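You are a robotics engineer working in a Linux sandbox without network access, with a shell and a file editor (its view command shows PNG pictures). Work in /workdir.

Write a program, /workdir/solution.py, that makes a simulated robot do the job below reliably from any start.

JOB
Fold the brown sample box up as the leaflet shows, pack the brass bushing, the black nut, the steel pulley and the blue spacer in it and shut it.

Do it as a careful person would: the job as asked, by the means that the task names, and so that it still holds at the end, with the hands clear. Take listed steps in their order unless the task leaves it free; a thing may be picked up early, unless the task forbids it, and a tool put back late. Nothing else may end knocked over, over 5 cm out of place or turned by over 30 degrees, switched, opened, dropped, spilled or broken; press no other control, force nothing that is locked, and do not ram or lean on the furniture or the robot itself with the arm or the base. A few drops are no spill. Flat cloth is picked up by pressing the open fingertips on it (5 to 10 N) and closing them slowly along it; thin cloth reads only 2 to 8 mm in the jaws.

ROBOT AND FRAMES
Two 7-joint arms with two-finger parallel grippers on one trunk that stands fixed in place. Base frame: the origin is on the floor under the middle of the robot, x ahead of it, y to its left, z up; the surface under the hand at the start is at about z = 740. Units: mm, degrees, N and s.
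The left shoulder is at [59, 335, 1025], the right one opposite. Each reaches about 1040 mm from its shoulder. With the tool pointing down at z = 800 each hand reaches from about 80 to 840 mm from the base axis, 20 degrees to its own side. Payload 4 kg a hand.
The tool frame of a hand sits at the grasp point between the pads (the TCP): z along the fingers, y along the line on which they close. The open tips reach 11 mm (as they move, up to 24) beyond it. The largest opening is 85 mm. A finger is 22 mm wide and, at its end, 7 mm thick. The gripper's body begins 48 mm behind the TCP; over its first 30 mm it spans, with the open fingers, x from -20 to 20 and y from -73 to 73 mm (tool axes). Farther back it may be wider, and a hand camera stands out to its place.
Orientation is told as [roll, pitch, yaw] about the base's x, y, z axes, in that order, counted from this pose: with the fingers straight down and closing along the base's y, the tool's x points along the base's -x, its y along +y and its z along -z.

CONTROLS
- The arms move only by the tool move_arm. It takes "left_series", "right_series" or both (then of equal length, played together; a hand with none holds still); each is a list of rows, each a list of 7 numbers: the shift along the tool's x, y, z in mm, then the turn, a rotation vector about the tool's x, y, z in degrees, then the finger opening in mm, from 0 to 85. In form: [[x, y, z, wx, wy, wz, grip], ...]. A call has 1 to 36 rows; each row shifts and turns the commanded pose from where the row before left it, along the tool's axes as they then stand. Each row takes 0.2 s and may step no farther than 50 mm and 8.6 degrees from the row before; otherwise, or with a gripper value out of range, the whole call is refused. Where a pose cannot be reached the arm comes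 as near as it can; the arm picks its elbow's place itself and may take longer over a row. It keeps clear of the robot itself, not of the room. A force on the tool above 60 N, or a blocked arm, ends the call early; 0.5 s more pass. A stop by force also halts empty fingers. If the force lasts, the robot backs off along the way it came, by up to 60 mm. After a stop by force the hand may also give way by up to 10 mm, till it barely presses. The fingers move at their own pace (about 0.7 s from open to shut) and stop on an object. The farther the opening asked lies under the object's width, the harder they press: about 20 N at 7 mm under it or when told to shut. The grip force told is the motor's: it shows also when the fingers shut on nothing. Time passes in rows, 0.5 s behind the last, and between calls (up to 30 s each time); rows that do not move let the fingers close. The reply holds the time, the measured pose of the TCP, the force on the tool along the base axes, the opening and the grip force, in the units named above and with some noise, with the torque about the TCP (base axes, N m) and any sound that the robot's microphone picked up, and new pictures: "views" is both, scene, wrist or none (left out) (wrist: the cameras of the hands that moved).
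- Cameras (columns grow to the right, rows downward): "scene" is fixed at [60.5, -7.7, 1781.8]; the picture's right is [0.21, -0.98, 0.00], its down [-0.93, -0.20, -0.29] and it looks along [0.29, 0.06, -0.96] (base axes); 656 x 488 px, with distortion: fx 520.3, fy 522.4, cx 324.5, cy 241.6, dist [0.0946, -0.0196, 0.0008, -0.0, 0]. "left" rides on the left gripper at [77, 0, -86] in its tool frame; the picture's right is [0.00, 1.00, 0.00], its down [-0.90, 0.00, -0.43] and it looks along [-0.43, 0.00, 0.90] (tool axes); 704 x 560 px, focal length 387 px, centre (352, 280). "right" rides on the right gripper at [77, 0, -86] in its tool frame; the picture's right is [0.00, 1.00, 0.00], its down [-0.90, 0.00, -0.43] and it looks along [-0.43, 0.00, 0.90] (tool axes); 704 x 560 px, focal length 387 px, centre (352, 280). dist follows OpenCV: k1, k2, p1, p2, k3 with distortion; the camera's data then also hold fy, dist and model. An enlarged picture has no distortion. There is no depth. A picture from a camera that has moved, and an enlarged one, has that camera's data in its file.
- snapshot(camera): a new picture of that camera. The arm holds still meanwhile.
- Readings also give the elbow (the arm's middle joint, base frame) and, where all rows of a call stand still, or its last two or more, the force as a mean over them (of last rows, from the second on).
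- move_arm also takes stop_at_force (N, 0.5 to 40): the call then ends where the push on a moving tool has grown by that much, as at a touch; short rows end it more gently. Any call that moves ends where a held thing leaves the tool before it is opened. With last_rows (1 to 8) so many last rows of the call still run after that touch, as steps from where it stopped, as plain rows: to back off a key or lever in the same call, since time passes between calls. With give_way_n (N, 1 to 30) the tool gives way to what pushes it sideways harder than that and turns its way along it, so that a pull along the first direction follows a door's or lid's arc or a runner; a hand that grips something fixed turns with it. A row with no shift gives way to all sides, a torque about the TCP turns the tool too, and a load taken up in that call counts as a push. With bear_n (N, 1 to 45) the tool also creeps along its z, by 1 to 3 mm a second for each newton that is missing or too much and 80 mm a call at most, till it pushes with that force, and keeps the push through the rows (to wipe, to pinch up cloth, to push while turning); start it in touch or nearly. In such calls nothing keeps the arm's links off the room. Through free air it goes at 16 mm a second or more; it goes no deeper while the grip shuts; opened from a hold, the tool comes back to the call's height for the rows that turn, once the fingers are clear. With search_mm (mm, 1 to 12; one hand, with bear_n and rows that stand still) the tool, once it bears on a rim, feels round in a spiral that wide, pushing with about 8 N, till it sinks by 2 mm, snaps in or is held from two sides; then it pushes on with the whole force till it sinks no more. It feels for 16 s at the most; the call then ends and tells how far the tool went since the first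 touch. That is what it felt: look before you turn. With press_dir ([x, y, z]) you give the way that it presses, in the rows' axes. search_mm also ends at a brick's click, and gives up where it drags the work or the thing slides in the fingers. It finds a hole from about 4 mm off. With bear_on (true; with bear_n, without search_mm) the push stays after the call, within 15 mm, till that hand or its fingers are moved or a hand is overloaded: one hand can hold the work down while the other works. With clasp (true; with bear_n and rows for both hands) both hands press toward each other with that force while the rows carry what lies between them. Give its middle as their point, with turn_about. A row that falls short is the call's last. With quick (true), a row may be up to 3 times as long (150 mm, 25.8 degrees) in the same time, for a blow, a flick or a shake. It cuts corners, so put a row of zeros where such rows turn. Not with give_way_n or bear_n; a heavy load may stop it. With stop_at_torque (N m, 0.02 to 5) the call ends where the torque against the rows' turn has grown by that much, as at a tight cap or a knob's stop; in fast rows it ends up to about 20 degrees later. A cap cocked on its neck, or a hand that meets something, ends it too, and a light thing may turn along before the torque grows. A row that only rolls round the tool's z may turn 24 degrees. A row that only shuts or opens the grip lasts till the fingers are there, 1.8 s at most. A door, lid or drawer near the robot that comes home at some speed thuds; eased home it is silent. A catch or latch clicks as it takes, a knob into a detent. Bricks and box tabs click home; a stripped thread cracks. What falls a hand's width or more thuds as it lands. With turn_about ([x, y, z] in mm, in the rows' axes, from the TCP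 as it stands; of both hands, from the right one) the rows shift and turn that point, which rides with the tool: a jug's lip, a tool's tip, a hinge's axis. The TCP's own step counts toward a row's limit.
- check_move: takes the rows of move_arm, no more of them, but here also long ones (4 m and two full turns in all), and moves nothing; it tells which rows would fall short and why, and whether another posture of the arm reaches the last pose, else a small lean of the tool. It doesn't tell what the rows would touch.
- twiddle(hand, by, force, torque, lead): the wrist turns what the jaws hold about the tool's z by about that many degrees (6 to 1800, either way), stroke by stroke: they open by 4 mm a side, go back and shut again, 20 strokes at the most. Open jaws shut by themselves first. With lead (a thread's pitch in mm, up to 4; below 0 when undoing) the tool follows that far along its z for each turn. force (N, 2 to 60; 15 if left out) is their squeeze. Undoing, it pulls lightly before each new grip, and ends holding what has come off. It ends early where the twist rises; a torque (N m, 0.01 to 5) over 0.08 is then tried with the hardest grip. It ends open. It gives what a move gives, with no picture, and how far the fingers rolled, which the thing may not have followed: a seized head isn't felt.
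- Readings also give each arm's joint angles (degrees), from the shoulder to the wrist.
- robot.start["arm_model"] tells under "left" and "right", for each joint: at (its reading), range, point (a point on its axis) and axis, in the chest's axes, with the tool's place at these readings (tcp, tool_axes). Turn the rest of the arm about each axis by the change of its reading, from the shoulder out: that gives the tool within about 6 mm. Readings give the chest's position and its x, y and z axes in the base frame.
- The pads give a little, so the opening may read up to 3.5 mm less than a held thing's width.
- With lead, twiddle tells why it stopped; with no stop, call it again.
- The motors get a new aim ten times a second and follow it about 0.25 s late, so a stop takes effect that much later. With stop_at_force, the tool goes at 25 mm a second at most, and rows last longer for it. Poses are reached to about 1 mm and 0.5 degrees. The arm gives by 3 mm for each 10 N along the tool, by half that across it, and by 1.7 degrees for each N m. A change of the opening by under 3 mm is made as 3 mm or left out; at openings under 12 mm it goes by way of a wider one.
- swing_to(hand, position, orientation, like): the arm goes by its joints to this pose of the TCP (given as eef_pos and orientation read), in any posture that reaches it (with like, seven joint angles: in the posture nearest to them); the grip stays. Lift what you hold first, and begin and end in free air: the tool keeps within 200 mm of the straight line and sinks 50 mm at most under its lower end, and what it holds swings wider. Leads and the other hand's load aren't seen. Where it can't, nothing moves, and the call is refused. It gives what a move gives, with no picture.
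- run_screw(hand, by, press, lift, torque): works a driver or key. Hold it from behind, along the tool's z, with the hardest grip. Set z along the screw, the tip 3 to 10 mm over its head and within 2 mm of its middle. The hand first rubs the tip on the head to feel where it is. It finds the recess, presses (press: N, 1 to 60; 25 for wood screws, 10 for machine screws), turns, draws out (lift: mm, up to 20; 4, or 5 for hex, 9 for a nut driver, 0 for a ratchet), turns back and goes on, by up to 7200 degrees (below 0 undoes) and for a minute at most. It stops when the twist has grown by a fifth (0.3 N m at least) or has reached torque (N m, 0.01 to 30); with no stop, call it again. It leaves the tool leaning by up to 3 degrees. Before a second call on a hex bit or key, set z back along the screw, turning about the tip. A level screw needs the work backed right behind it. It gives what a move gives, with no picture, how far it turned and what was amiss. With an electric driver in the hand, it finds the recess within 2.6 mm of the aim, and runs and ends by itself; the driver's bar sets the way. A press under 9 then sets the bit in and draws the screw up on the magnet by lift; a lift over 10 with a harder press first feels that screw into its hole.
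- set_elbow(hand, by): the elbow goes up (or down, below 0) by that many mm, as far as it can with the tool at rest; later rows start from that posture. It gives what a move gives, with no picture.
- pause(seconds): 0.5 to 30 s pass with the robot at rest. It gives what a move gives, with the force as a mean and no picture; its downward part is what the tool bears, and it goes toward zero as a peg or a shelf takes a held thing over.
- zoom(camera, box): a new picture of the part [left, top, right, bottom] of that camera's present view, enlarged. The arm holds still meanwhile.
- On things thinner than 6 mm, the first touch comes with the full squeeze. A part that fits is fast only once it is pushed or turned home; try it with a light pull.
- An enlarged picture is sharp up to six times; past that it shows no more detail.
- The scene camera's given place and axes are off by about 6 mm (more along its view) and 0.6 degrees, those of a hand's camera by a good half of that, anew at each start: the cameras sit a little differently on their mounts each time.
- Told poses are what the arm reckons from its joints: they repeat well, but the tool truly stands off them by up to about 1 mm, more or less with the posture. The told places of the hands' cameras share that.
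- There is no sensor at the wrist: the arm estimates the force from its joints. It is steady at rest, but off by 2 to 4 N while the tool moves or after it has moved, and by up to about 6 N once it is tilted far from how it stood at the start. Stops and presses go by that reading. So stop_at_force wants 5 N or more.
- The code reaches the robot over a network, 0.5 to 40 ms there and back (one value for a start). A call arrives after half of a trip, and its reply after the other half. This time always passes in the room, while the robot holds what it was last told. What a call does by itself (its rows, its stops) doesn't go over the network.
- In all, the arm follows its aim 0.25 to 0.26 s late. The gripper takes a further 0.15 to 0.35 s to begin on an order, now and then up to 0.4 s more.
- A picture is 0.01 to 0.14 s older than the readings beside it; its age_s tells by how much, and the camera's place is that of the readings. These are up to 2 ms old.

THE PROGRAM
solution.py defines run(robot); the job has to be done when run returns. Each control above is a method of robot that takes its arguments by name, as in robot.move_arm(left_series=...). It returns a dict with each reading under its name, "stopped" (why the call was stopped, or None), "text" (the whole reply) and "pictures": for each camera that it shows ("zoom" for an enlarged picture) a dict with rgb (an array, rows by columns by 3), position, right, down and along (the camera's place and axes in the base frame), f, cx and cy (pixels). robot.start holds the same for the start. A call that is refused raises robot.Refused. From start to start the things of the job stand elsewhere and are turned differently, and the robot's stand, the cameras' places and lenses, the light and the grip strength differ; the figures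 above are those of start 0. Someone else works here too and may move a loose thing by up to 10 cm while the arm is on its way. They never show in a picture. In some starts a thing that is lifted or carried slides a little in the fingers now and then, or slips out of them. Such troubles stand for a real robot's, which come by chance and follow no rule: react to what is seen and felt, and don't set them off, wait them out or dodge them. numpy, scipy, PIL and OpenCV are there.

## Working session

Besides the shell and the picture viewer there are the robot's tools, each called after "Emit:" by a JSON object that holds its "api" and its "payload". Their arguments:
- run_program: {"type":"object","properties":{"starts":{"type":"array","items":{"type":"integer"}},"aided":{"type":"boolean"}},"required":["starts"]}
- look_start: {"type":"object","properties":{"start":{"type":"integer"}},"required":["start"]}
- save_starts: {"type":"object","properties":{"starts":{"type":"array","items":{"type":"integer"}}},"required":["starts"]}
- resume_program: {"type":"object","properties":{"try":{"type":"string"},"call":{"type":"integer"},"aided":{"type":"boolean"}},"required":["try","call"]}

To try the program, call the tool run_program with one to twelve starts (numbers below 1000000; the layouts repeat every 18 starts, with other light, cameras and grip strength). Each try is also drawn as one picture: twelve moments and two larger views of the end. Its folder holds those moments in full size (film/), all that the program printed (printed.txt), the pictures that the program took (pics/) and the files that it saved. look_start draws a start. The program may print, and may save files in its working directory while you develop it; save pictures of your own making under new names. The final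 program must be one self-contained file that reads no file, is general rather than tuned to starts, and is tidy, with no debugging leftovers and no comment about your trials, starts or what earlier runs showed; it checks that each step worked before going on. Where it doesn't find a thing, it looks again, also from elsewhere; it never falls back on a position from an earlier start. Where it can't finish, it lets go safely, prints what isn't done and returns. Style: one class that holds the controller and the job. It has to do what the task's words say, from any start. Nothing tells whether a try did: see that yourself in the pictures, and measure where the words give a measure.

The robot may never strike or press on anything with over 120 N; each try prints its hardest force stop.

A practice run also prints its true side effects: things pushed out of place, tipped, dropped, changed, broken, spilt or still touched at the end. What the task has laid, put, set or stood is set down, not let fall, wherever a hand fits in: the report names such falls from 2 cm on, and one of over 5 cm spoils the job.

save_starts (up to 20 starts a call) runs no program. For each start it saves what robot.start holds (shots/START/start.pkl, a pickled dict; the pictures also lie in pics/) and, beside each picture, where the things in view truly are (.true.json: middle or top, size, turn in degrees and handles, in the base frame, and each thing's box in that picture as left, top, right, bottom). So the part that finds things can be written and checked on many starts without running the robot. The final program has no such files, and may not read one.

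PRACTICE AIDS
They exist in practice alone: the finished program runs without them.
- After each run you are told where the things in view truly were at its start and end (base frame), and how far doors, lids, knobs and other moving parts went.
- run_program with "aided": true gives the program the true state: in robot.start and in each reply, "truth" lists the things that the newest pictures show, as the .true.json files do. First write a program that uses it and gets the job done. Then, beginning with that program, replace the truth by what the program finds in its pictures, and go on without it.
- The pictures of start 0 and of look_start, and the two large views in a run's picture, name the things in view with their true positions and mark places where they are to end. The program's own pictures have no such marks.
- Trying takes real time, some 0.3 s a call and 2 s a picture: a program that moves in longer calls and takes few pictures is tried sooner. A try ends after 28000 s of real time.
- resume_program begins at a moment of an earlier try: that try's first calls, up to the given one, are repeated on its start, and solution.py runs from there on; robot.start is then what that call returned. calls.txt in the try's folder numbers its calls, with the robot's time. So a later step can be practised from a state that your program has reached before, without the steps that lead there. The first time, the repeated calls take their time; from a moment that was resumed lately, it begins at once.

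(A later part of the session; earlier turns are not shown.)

View /workdir/pics/a.png

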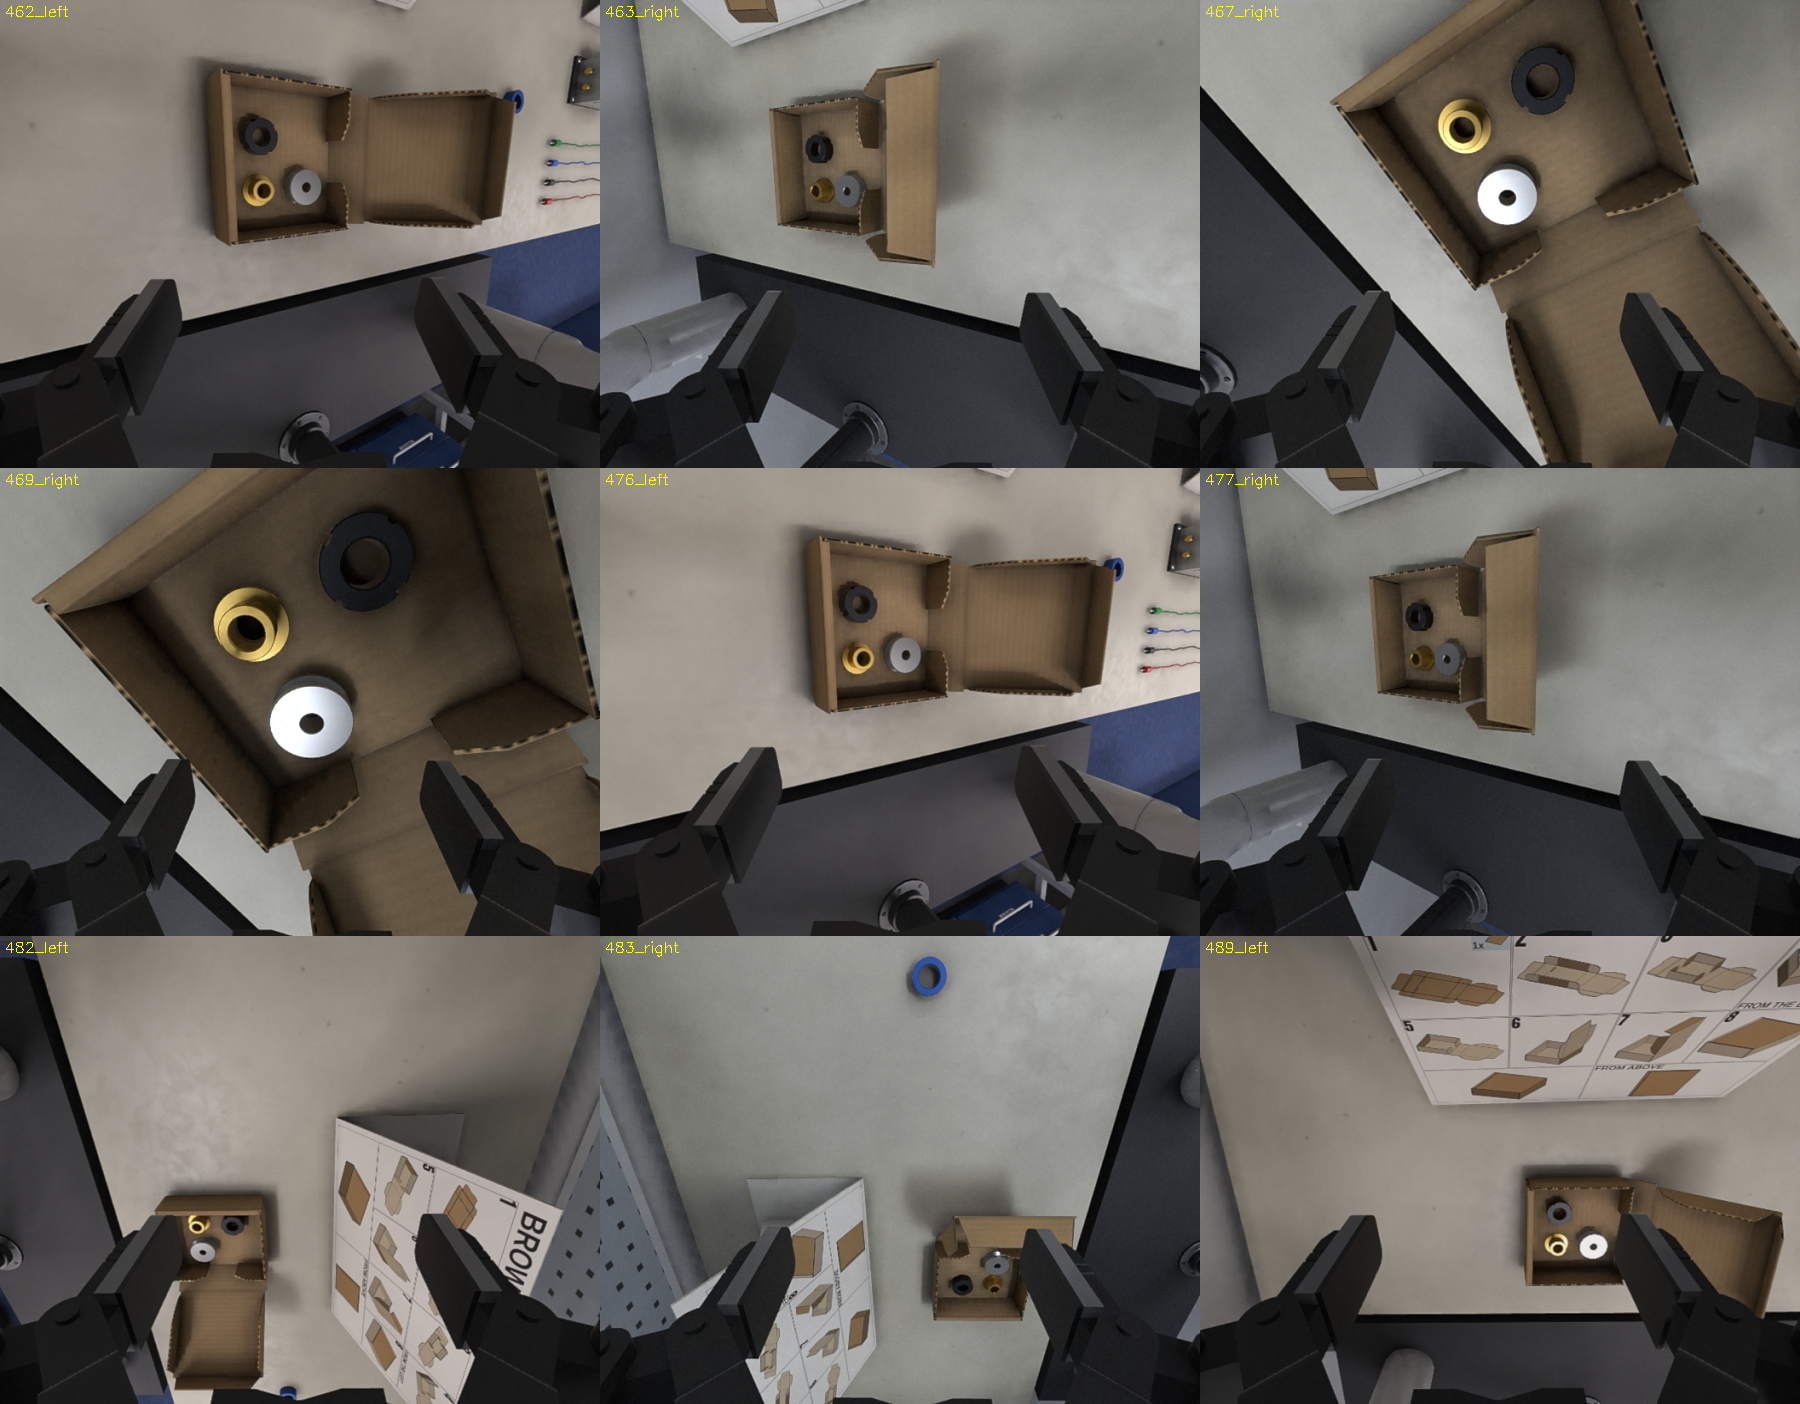

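```bash
cd /workdir; wc -l dev/box.py; md5sum solution.py
```

```text
1173 dev/box.py
b9c6e899538e6f0c17fc3a6a095d3a06  solution.py
```

```bash
cd /workdir; sed -n 1,420p dev/box.py
```

```text
"""Folds the sample box up as its leaflet shows, packs the four parts in it and shuts it.

Box frame: origin on the table under the middle of the box's floor, x away from the robot, y from the
front wall to the lid, z up. The front hand works on the front wall's side, the back hand on the lid's.
"""
import re
from collections import namedtuple
from contextlib import suppress
from functools import partial
from types import SimpleNamespace

import cv2
import numpy as np
from scipy import ndimage, optimize, signal
from scipy.spatial.transform import Rotation

X, Y, Z = np.eye(3)
HANDS = {"left": 1, "right": -1}
SIDES = {"far": 1, "near": -1}
TOOL_AT_ZERO = np.diag([-1.0, 1.0, -1.0])
EASY_POSTURE = [25.0, 24.0, 12.0, 108.0, -8.0, 51.0, -10.0]
OPEN, SHUT = 85.0, 0.0
FINGER_HALF, FINGER_THICK = 11.0, 6.0
CAMERA = np.array([77.0, 0.0, -86.0])
WRIST, NEAREST_WRIST, FARTHEST_WRIST, FARTHEST_WORK = 311.0, 255.0, 720.0, 710.0

CARD = 3.0
SIDE_X, BASE_Y, EAR_Y, LID_X, FLAP_Y = 81.6, 76.7, 73.3, 77.5, 267.5
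WALL, RIM, INNER, LID, WING, FLAP = 47.8, 6.8, 45.5, 143.0, 39.5, 40.5


def both_halves(half):
    return half + [(-x, y) for x, y in reversed(half)]


def blank_panels():
    """For each panel: the panel it hangs on, the middle of its crease and its outline in the flat blank."""
    panels = {
        "floor": (None, None, both_halves([(81.6, -76.7), (81.6, 76.7)])),
        "front wall": ("floor", (0, -76.7), both_halves([(83, -76.7), (83, -124.7)])),
        "rim": ("front wall", (0, -124.7), both_halves([(78.5, -124.7), (78.5, -131.5)])),
        "inner wall": ("rim", (0, -131.5), both_halves([(78.5, -131.5), (75.5, -177)])),
        "back wall": ("floor", (0, 76.7), both_halves([(81.5, 76.7), (81.5, 124.5)])),
        "lid": ("back wall", (0, 124.5), both_halves([(77.5, 124.5), (77.5, 267.5)])),
        "flap": ("lid", (0, 267.5), both_halves([(72, 267.5), (61, 308)])),
    }
    for side, sign in SIDES.items():
        for name, parent, (x, y), outline in (
            ("side", "floor", (81.6, 0), [(81.6, -73.3), (129.3, -73.3), (129.3, 73.3), (81.6, 73.3)]),
            ("front ear", side + " side", (0, -73.3),
             [(84, -73.3), (127.3, -73.3), (127.3, -113), (117.5, -132.5), (84, -132.5)]),
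            ("back ear", side + " side", (0, 73.3), [(84, 73.3), (127.3, 73.3), (127.3, 110), (117.5, 128), (84, 128)]),
            ("tab", "inner wall", (0, -177), [(28, -177), (62, -177), (60, -180), (30, -180)]),
            ("wing", "lid", (77.5, 0),
             [(77.5, 131), (82, 131), (94, 138.5), (105.5, 152.5), (117, 175), (117, 246), (77.5, 261)]),
        ):
            panels[f"{side} {name}"] = (parent, (sign * x, y), [(sign * a, b) for a, b in outline])
    return panels


PANELS = blank_panels()

# Warmth is (red - blue) / (red + blue) and light the brightness, both with the bare table as white.
CARD_WARMTH = 0.17
Part = namedtuple("Part", "width bore height warmth light metal slot")
PARTS = {
    "brass bushing": Part(26, 16, 20, warmth=(0.25, 1), light=(0, 9), metal=True, slot=(-30, -26)),
    "black nut": Part(40, 20, 17, warmth=(-0.25, -0.03), light=(0, 0.7), metal=False, slot=(30, -26)),
    "steel pulley": Part(44, 11, 18, warmth=(-0.14, -0.02), light=(0.4, 9), metal=True, slot=(-31, 30)),
    "blue spacer": Part(42, 26, 18, warmth=(-1, -0.18), light=(0.15, 9), metal=False, slot=(31, 30)),
}
MAP_CORNER, MAP_SIZE = np.array([100.0, -640.0]), np.array([800.0, 1280.0])
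CELL, FINE_CELL = 4.0, 1.5
GRASP_HEIGHT, OVER_TABLE, OVER_WALL = 5.0, 36.0, 68.0
TRIES = 5


def sin(deg):
    return np.sin(np.radians(deg))


def cos(deg):
    return np.cos(np.radians(deg))


def unit(v):
    return np.asarray(v, float) / np.linalg.norm(v)


def turn(axis, deg):
    return cv2.Rodrigues(unit(axis) * np.radians(deg))[0]


def span(a, b, step):
    return np.linspace(a, b, max(2, int(np.ceil(abs(b - a) / step)) + 1))


def within(value, bounds):
    return (bounds[0] < value) & (value < bounds[1])


def tool_axes(along, camera):
    z = unit(along)
    x = unit(camera - np.dot(camera, z) * z)
    return np.column_stack([x, np.cross(z, x), z])


def reach(opening):
    """How far the fingertips stand beyond the TCP at this opening."""
    return np.sqrt(57.5 ** 2 - (opening / 2 - 5.5) ** 2) - 33.0


def painted(shape, outlines):
    mask = np.zeros(shape, np.uint8)
    for outline in outlines:
        cv2.fillConvexPoly(mask, cv2.convexHull(np.int32(np.round(outline * 8))), 1, shift=3)
    return mask


def sampled(image, pixels):
    return ndimage.map_coordinates(image, [pixels[..., 1], pixels[..., 0]], order=1, cval=np.nan)


class BoxJob:
    def __init__(self, robot):
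        self.robot = robot
        self.state = dict(robot.start)
        self.aim = {hand: self.measured(hand) for hand in HANDS}
        self.grip = {hand: OPEN for hand in HANDS}
        self.white = {}
        self.mount = {hand: np.zeros(6) for hand in HANDS}
        self.table = 740.3
        self.box = {"x": 0.0, "y": 0.0, "yaw": 0.0, "rocked": False, **{name: 0.0 for name in PANELS}}
        self.parts = dict.fromkeys(PARTS)
        self.packed = set()
        self.clicks = 0
        self.blocked = np.zeros(np.int32(MAP_SIZE / CELL), bool)
        self.edge = self.far_limit = self.site = self.bounds = self.front = self.back = None

    # ------------------------------------------------------------------ controller

    def call(self, name, **arguments):
        reply = getattr(self.robot, name)(**arguments)
        self.state.update(reply)
        self.clicks += reply["text"].count("click")
        return reply

    def measured(self, hand):
        rotation = Rotation.from_euler("xyz", self.state[hand + "_orientation"], degrees=True)
        return np.array(self.state[hand + "_eef_pos"], float), rotation.as_matrix() @ TOOL_AT_ZERO

    @staticmethod
    def other(hand):
        return "right" if hand == "left" else "left"

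    def force(self, hand):
        return np.array(self.state[hand + "_contact_force"], float)

    def tip(self, hand):
        p, R = self.measured(hand)
        return p + R[:, 2] * reach(self.grip[hand])

    def deflection(self, hand):
        """How far the work keeps the fingertips from where they are told to be: about 0.6 mm for each N."""
        return self.tip(hand) - self.here(hand)[0]

    def here(self, hand, shift=(0, 0, 0), opening=None):
        """The commanded pose, shifted. A pose is (fingertip, tool axes, opening)."""
        p, R = self.aim[hand]
        opening = self.grip[hand] if opening is None else opening
        return p + R[:, 2] * reach(opening) + shift, R, opening

    def rows(self, hand, path, step):
        """The rows that lead through the path, each with the pose that it reaches."""
        p, R = self.aim[hand]
        rows = []
        for tip, axes, opening in path:
            shift = tip - axes[:, 2] * reach(opening) - p
            spin = Rotation.from_matrix(R.T @ axes).as_rotvec(degrees=True)
            n = max(1, int(np.ceil(max(np.linalg.norm(shift) / step, np.linalg.norm(spin) / 8))))
            for _ in range(n):
                row = [float(v) for v in (*(R.T @ shift / n), *(spin / n), opening)]
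                p, R = p + shift / n, R @ Rotation.from_rotvec(spin / n, degrees=True).as_matrix()
                rows.append((row, (p + R[:, 2] * reach(opening), R, opening)))
        return rows

    def play(self, paths, step=40.0, **options):
        """Leads one or both hands through their poses. Returns whether a touch that was asked for ended it."""
        while any(paths.values()):
            plan = {hand: self.rows(hand, path, step) for hand, path in paths.items() if path}
            count = min(36, *map(len, plan.values()))
            series = {hand + "_series": [row for row, _ in rows[:count]] for hand, rows in plan.items()}
            reply = self.call("move_arm", **series, **options)
            stopped = reply["stopped"]
            where = re.search(r"row (\d+)", stopped or "")
            count = int(where[1]) if where else count
            for hand, rows in plan.items():
                tip, R, self.grip[hand] = rows[count - 1][1]
                self.aim[hand] = tip - R[:, 2] * reach(self.grip[hand]), R
                if f"{hand} hand out of reach" in reply["text"]:
                    self.aim[hand] = self.measured(hand)
            paths, step = {hand: [pose for _, pose in rows[count:]] for hand, rows in plan.items()}, 1.05 * step
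            if stopped:
                idle = {hand: [self.here(hand)] for hand in HANDS if hand not in plan}
                self.aim = {hand: self.measured(hand) for hand in HANDS}
                if "left the tool" in stopped or "stop_at_force" in options:
                    self.play(idle, 6)
                else:
                    raise InterruptedError(stopped)
                if "left the tool" not in stopped:
                    return True
        return False

    def move(self, hand, path, step=40.0, **options):
        return self.play({hand: path}, step, **options)

    def wait(self, seconds):
        self.call("pause", seconds=seconds)

    def arm(self, hand, joints):
        """Pose of the TCP, and a point and the axis of each joint, at these joint angles."""
        model = self.state["arm_model"][hand]
        R, t, points, axes = np.eye(3), np.array(self.state["chest position"], float), [], []
        for angle, point, axis in zip(np.subtract(joints, model["at"]), model["point"], model["axis"]):
            step = turn(axis, angle)
            points.append(R @ point + t)
            axes.append(R @ unit(axis))
            R, t = R @ step, t + R @ (point - step @ point)
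        return R @ model["tcp"] + t, R @ np.transpose(model["tool_axes"]), np.array(points), np.array(axes)

    def posture(self, hand, p, R):
        """Joint angles for a pose, with the elbow over the arm: off the room's walls and the other arm."""
        sign = HANDS[hand]
        elbow = sign * np.clip(130 + 0.5 * sign * (p - 260 * R[:, 2])[1], 250, 380)
        low, high = np.transpose(self.state["arm_model"][hand]["range"])
        joints = np.array(EASY_POSTURE)
        for _ in range(60):
            tcp, now, points, axes = self.arm(hand, joints)
            error = np.r_[p - tcp, 300 * Rotation.from_matrix(R @ now.T).as_rotvec(),
                          0.1 * (elbow - points[3, 1]), -10 * np.radians(joints[[0, 2]])]
            sway = np.r_[np.cross(axes[:3], points[3] - points[:3])[:, 1], np.zeros(4)]
            J = np.vstack([np.cross(axes, tcp - points).T, 300 * axes.T, 0.1 * sway, 10 * np.eye(7)[[0, 2]]])
            change = np.degrees(np.linalg.solve(J.T @ J + 100 * np.eye(7), J.T @ error))
            joints = np.clip(joints + change * min(1, 20 / np.abs(change).max()), low + 5, high - 5)
            if np.abs(change).max() < 0.1:
                break
        return joints

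    def reaches(self, hand, pose):
        tip, R, _ = pose
        shoulder = self.arm(hand, EASY_POSTURE)[2][1]
        return NEAREST_WRIST < np.linalg.norm(tip - WRIST * R[:, 2] - shoulder) < FARTHEST_WRIST

    def swing(self, hand, pose):
        """Goes through free air by the joints, which keeps the elbow from drifting."""
        tip, R, opening = pose
        p = tip - R[:, 2] * reach(opening)
        angles = Rotation.from_matrix(R @ TOOL_AT_ZERO).as_euler("xyz", degrees=True)
        try:
            stopped = self.call("swing_to", hand=hand, position=p.tolist(), orientation=angles.tolist(),
                                like=self.posture(hand, p, R).tolist())["stopped"]
        except self.robot.Refused:
            self.move(hand, [pose])
            return
        self.aim[hand] = self.measured(hand) if stopped else (p, R)
        if stopped:
            raise InterruptedError(stopped)

    def raised(self, pose, height=None):
        """The pose, lifted to where a swing passes over the box."""
        if height is None:
            height = max(solid[:, 2].max() for solid in self.solids(self.box).values()) - self.table + 60
        tip, R, opening = pose
        return np.array([*tip[:2], max(tip[2], self.table + max(height, 100))]), R, opening

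    def travel(self, hand, goal, height=None):
        """Rises, crosses over the box and comes down on the goal."""
        up = self.raised(self.here(hand), height)
        self.move(hand, [up, (*up[:2], goal[2])])
        self.swing(hand, self.raised(goal, height))
        drop = self.raised(goal, height)[0][2] - goal[0][2]
        if drop > 0:
            self.move(hand, [(goal[0] + Z * left, *goal[1:]) for left in span(min(drop, 40), 0, 10)])

    # ------------------------------------------------------------------ cameras

    def view(self, hand, shot):
        """A hand camera's picture as warmth and light, blanked where the open fingers stand."""
        rgb = cv2.GaussianBlur(shot["rgb"].astype(np.float32), (0, 0), 0.8) + 1
        view = SimpleNamespace(hand=hand, eye=np.array(shot["position"], float), f=shot["f"],
                               axes=np.array([shot["right"], shot["down"], shot["along"]], float),
                               centre=np.array([shot["cx"], shot["cy"]], float))
        if hand not in self.white:
            self.white[hand] = self.table_colour(view, rgb)
        red, green, blue = np.moveaxis(rgb / self.white[hand], 2, 0)
        down, across = (np.indices(red.shape) - view.centre[::-1, None, None]) / view.f
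        hidden = (down > 0.12) & (np.abs(across) > 0.29) | (down > 0.62) | self.other_arm(view, red.shape)
        hidden = np.where(hidden, np.nan, 0).astype(np.float32)
        view.warmth, view.light = (red - blue) / (red + blue) + hidden, (red + green + blue) / 3 + hidden
        return view

    def other_arm(self, view, shape):
        hand = self.other(view.hand)
        tip, R = self.tip(hand), self.measured(hand)[1]
        radii = [20 + self.grip[hand] / 2, 45, 70]
        spine = [(tip - R[:, 2] * d, np.interp(d, [0, 40, 85], radii)) for d in range(0, 380, 10)]
        spine += [(tip - R[:, 2] * d + R[:, 0] * CAMERA[0], 32) for d in range(100, 220, 20)]
        mask = np.zeros(shape, np.uint8)
        for centre, radius in spine:
            depth = (centre - view.eye) @ view.axes[2]
            if depth > 1.5 * radius:
                cv2.circle(mask, np.int32(self.project(view, centre)).tolist(), int(view.f * radius / depth), 1, -1)
        return mask > 0

    def table_colour(self, view, rgb):
        pixels = self.project(view, self.grid((300, -480), (300, 960), 6))
        colours = np.stack([sampled(rgb[..., k], pixels) for k in range(3)], -1).reshape(-1, 3)
        colours = colours[colours[:, 1] > 0.6 * np.nanpercentile(colours[:, 1], 80)]
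        warmth = (colours[:, 0] - colours[:, 2]) / (colours[:, 0] + colours[:, 2])
        return np.median(colours[warmth < np.percentile(warmth, 20) + CARD_WARMTH / 2], 0)

    def look(self, *hands):
        return [self.view(hand, self.call("snapshot", camera=hand)["pictures"][hand]) for hand in hands]

    def project(self, view, points, mount=None):
        shift, spin = np.split((mount or self.mount)[view.hand], 2)
        seen = ((points - view.eye) @ view.axes.T - shift) @ cv2.Rodrigues(np.radians(spin))[0]
        return view.centre + view.f * seen[..., :2] / np.maximum(seen[..., 2:], 20)

    def grid(self, corner, size, cell):
        x, y = np.meshgrid(*(c + np.arange(0, s, cell) for c, s in zip(corner, size)), indexing="ij")
        return np.stack([x, y, np.full(x.shape, self.table)], -1)

    # ------------------------------------------------------------------ seeing the box

    @staticmethod
    def heading(box):
        return turn(Z, box["yaw"]) * [np.copysign(1, cos(box["yaw"])), 1, 1]

    def at(self, x, y, z=0.0, box=None):
        box = box or self.box
        return np.array([box["x"], box["y"], self.table]) + self.heading(box) @ [x, y, z]

    def way(self, x, y, z=0.0):
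        return self.heading(self.box) @ np.array([x, y, z], float)

    def local(self, spot):
        return (np.array([*spot[:2], self.table]) - self.at(0, 0)) @ self.heading(self.box)

    def solids(self, box):
        """Corners of each panel's two faces in the base frame."""
        rock = turn(-X, box["back wall"] * box["rocked"])
        pivot, heading = np.array([0, BASE_Y, CARD / 2]), self.heading(box)
        frames = {"floor": (heading @ rock, heading @ (pivot - rock @ pivot) + [box["x"], box["y"], self.table])}
        solids = {}
        for name, (parent, crease, outline) in PANELS.items():
            if parent:
                R, t = frames[parent]
                hinge, fold = np.array([*crease, CARD / 2]), turn([crease[1], -crease[0], 0], box[name])
                frames[name] = R @ fold, t + R @ (hinge - fold @ hinge)
            R, t = frames[name]
            solids[name] = np.array([(x, y, z) for z in (0, CARD) for x, y in outline]) @ R.T + t
        return solids

    @staticmethod
    def cardness(view):
        """1 where a picture shows card, -1 where it shows something else, 0 where it is dark or hidden."""
        card = np.interp(view.warmth / CARD_WARMTH, [0.35, 0.65, 2.2, 2.6], [-1, 1, 1, -1])
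        return np.nan_to_num(card * (view.light > 0.15))

    def place_box(self, views, turns):
        """Slides and turns the model over the table to where its outline covers the most card."""
        points, half = self.grid(MAP_CORNER, MAP_SIZE, CELL), 100
        maps = [np.nan_to_num(sampled(self.cardness(v), self.project(v, points))) for v in views]
        middle, best = np.array([self.box["x"], self.box["y"]]), -np.inf
        for yaw in self.box["yaw"] + turns:
            solids, score = self.solids({**self.box, "yaw": yaw}).values(), 0
            for view, card in zip(views, maps):
                rays = [solid - view.eye for solid in solids]
                cast = [view.eye + ray * (self.table - view.eye[2]) / ray[:, 2:] for ray in rays]
                shadow = painted((2 * half + 1,) * 2, [(c[:, 1::-1] - middle[::-1]) / CELL + half for c in cast])
                score = score + signal.fftconvolve(card, shadow[::-1, ::-1], "same")
            if score.max() > best:
                best, found = score.max(), (*points.reshape(-1, 3)[score.argmax(), :2], yaw)
        self.box.update(zip(("x", "y", "yaw"), found))

    def scan_crease(self, views, name):
        """Sets a crease to the angle at which the outline covers the most card, or leaves it where none shows."""
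        cards = [self.cardness(view) for view in views]
        options = [{name: angle} for angle in np.arange(-60 * ("ear" in name), 111, 5.0)]
        if name == "front wall":
            options = [{name: angle, "rim": curl, "inner wall": curl}
                       for angle in np.arange(0, 91, 7.5) for curl in (0, 10, 25, 40, 55, 90)]
        if name == "back wall":
            options = [{**option, "rocked": rocked} for option in options[:20] for rocked in (False, True)]

        def cover(option):
            solids = self.solids({**self.box, **option}).values()
            return sum((card * painted(card.shape, [self.project(view, s) for s in solids])).sum()
                       for view, card in zip(views, cards)) - sum(4 * abs(option[n] - self.box[n]) for n in option)

        self.box.update(max([{}, *options], key=cover))

    def edges(self, view, search):
        """Points on the model's outline in a picture, each with the card's edge that is seen nearest to it."""
        corners = [self.project(view, solid) for solid in self.solids(self.box).values()]
        covered = painted(view.warmth.shape, corners).astype(np.float32)
        rows, first = [], 0
        for pixels in corners:
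            hull = cv2.convexHull(np.float32(pixels), returnPoints=False).ravel()
            for a, b in zip(hull, np.roll(hull, -1)):
                count = int(min(np.linalg.norm(pixels[b] - pixels[a]), 800) / 4)
                rows += [(first + a, first + b, (k + 0.5) / count) for k in range(count)]
            first += len(pixels)
        a, b, share = np.transpose(rows)
        a, b, share, pixels = a.astype(int), b.astype(int), share[:, None], np.vstack(corners)
        run = pixels[b] - pixels[a]
        points, normals = pixels[a] + share * run, run[:, ::-1] * [1, -1] / np.linalg.norm(run, axis=1)[:, None]
        offsets = np.arange(-search, search + 0.1, 0.5)
        across = points[:, None] + offsets[:, None] * normals[:, None]
```

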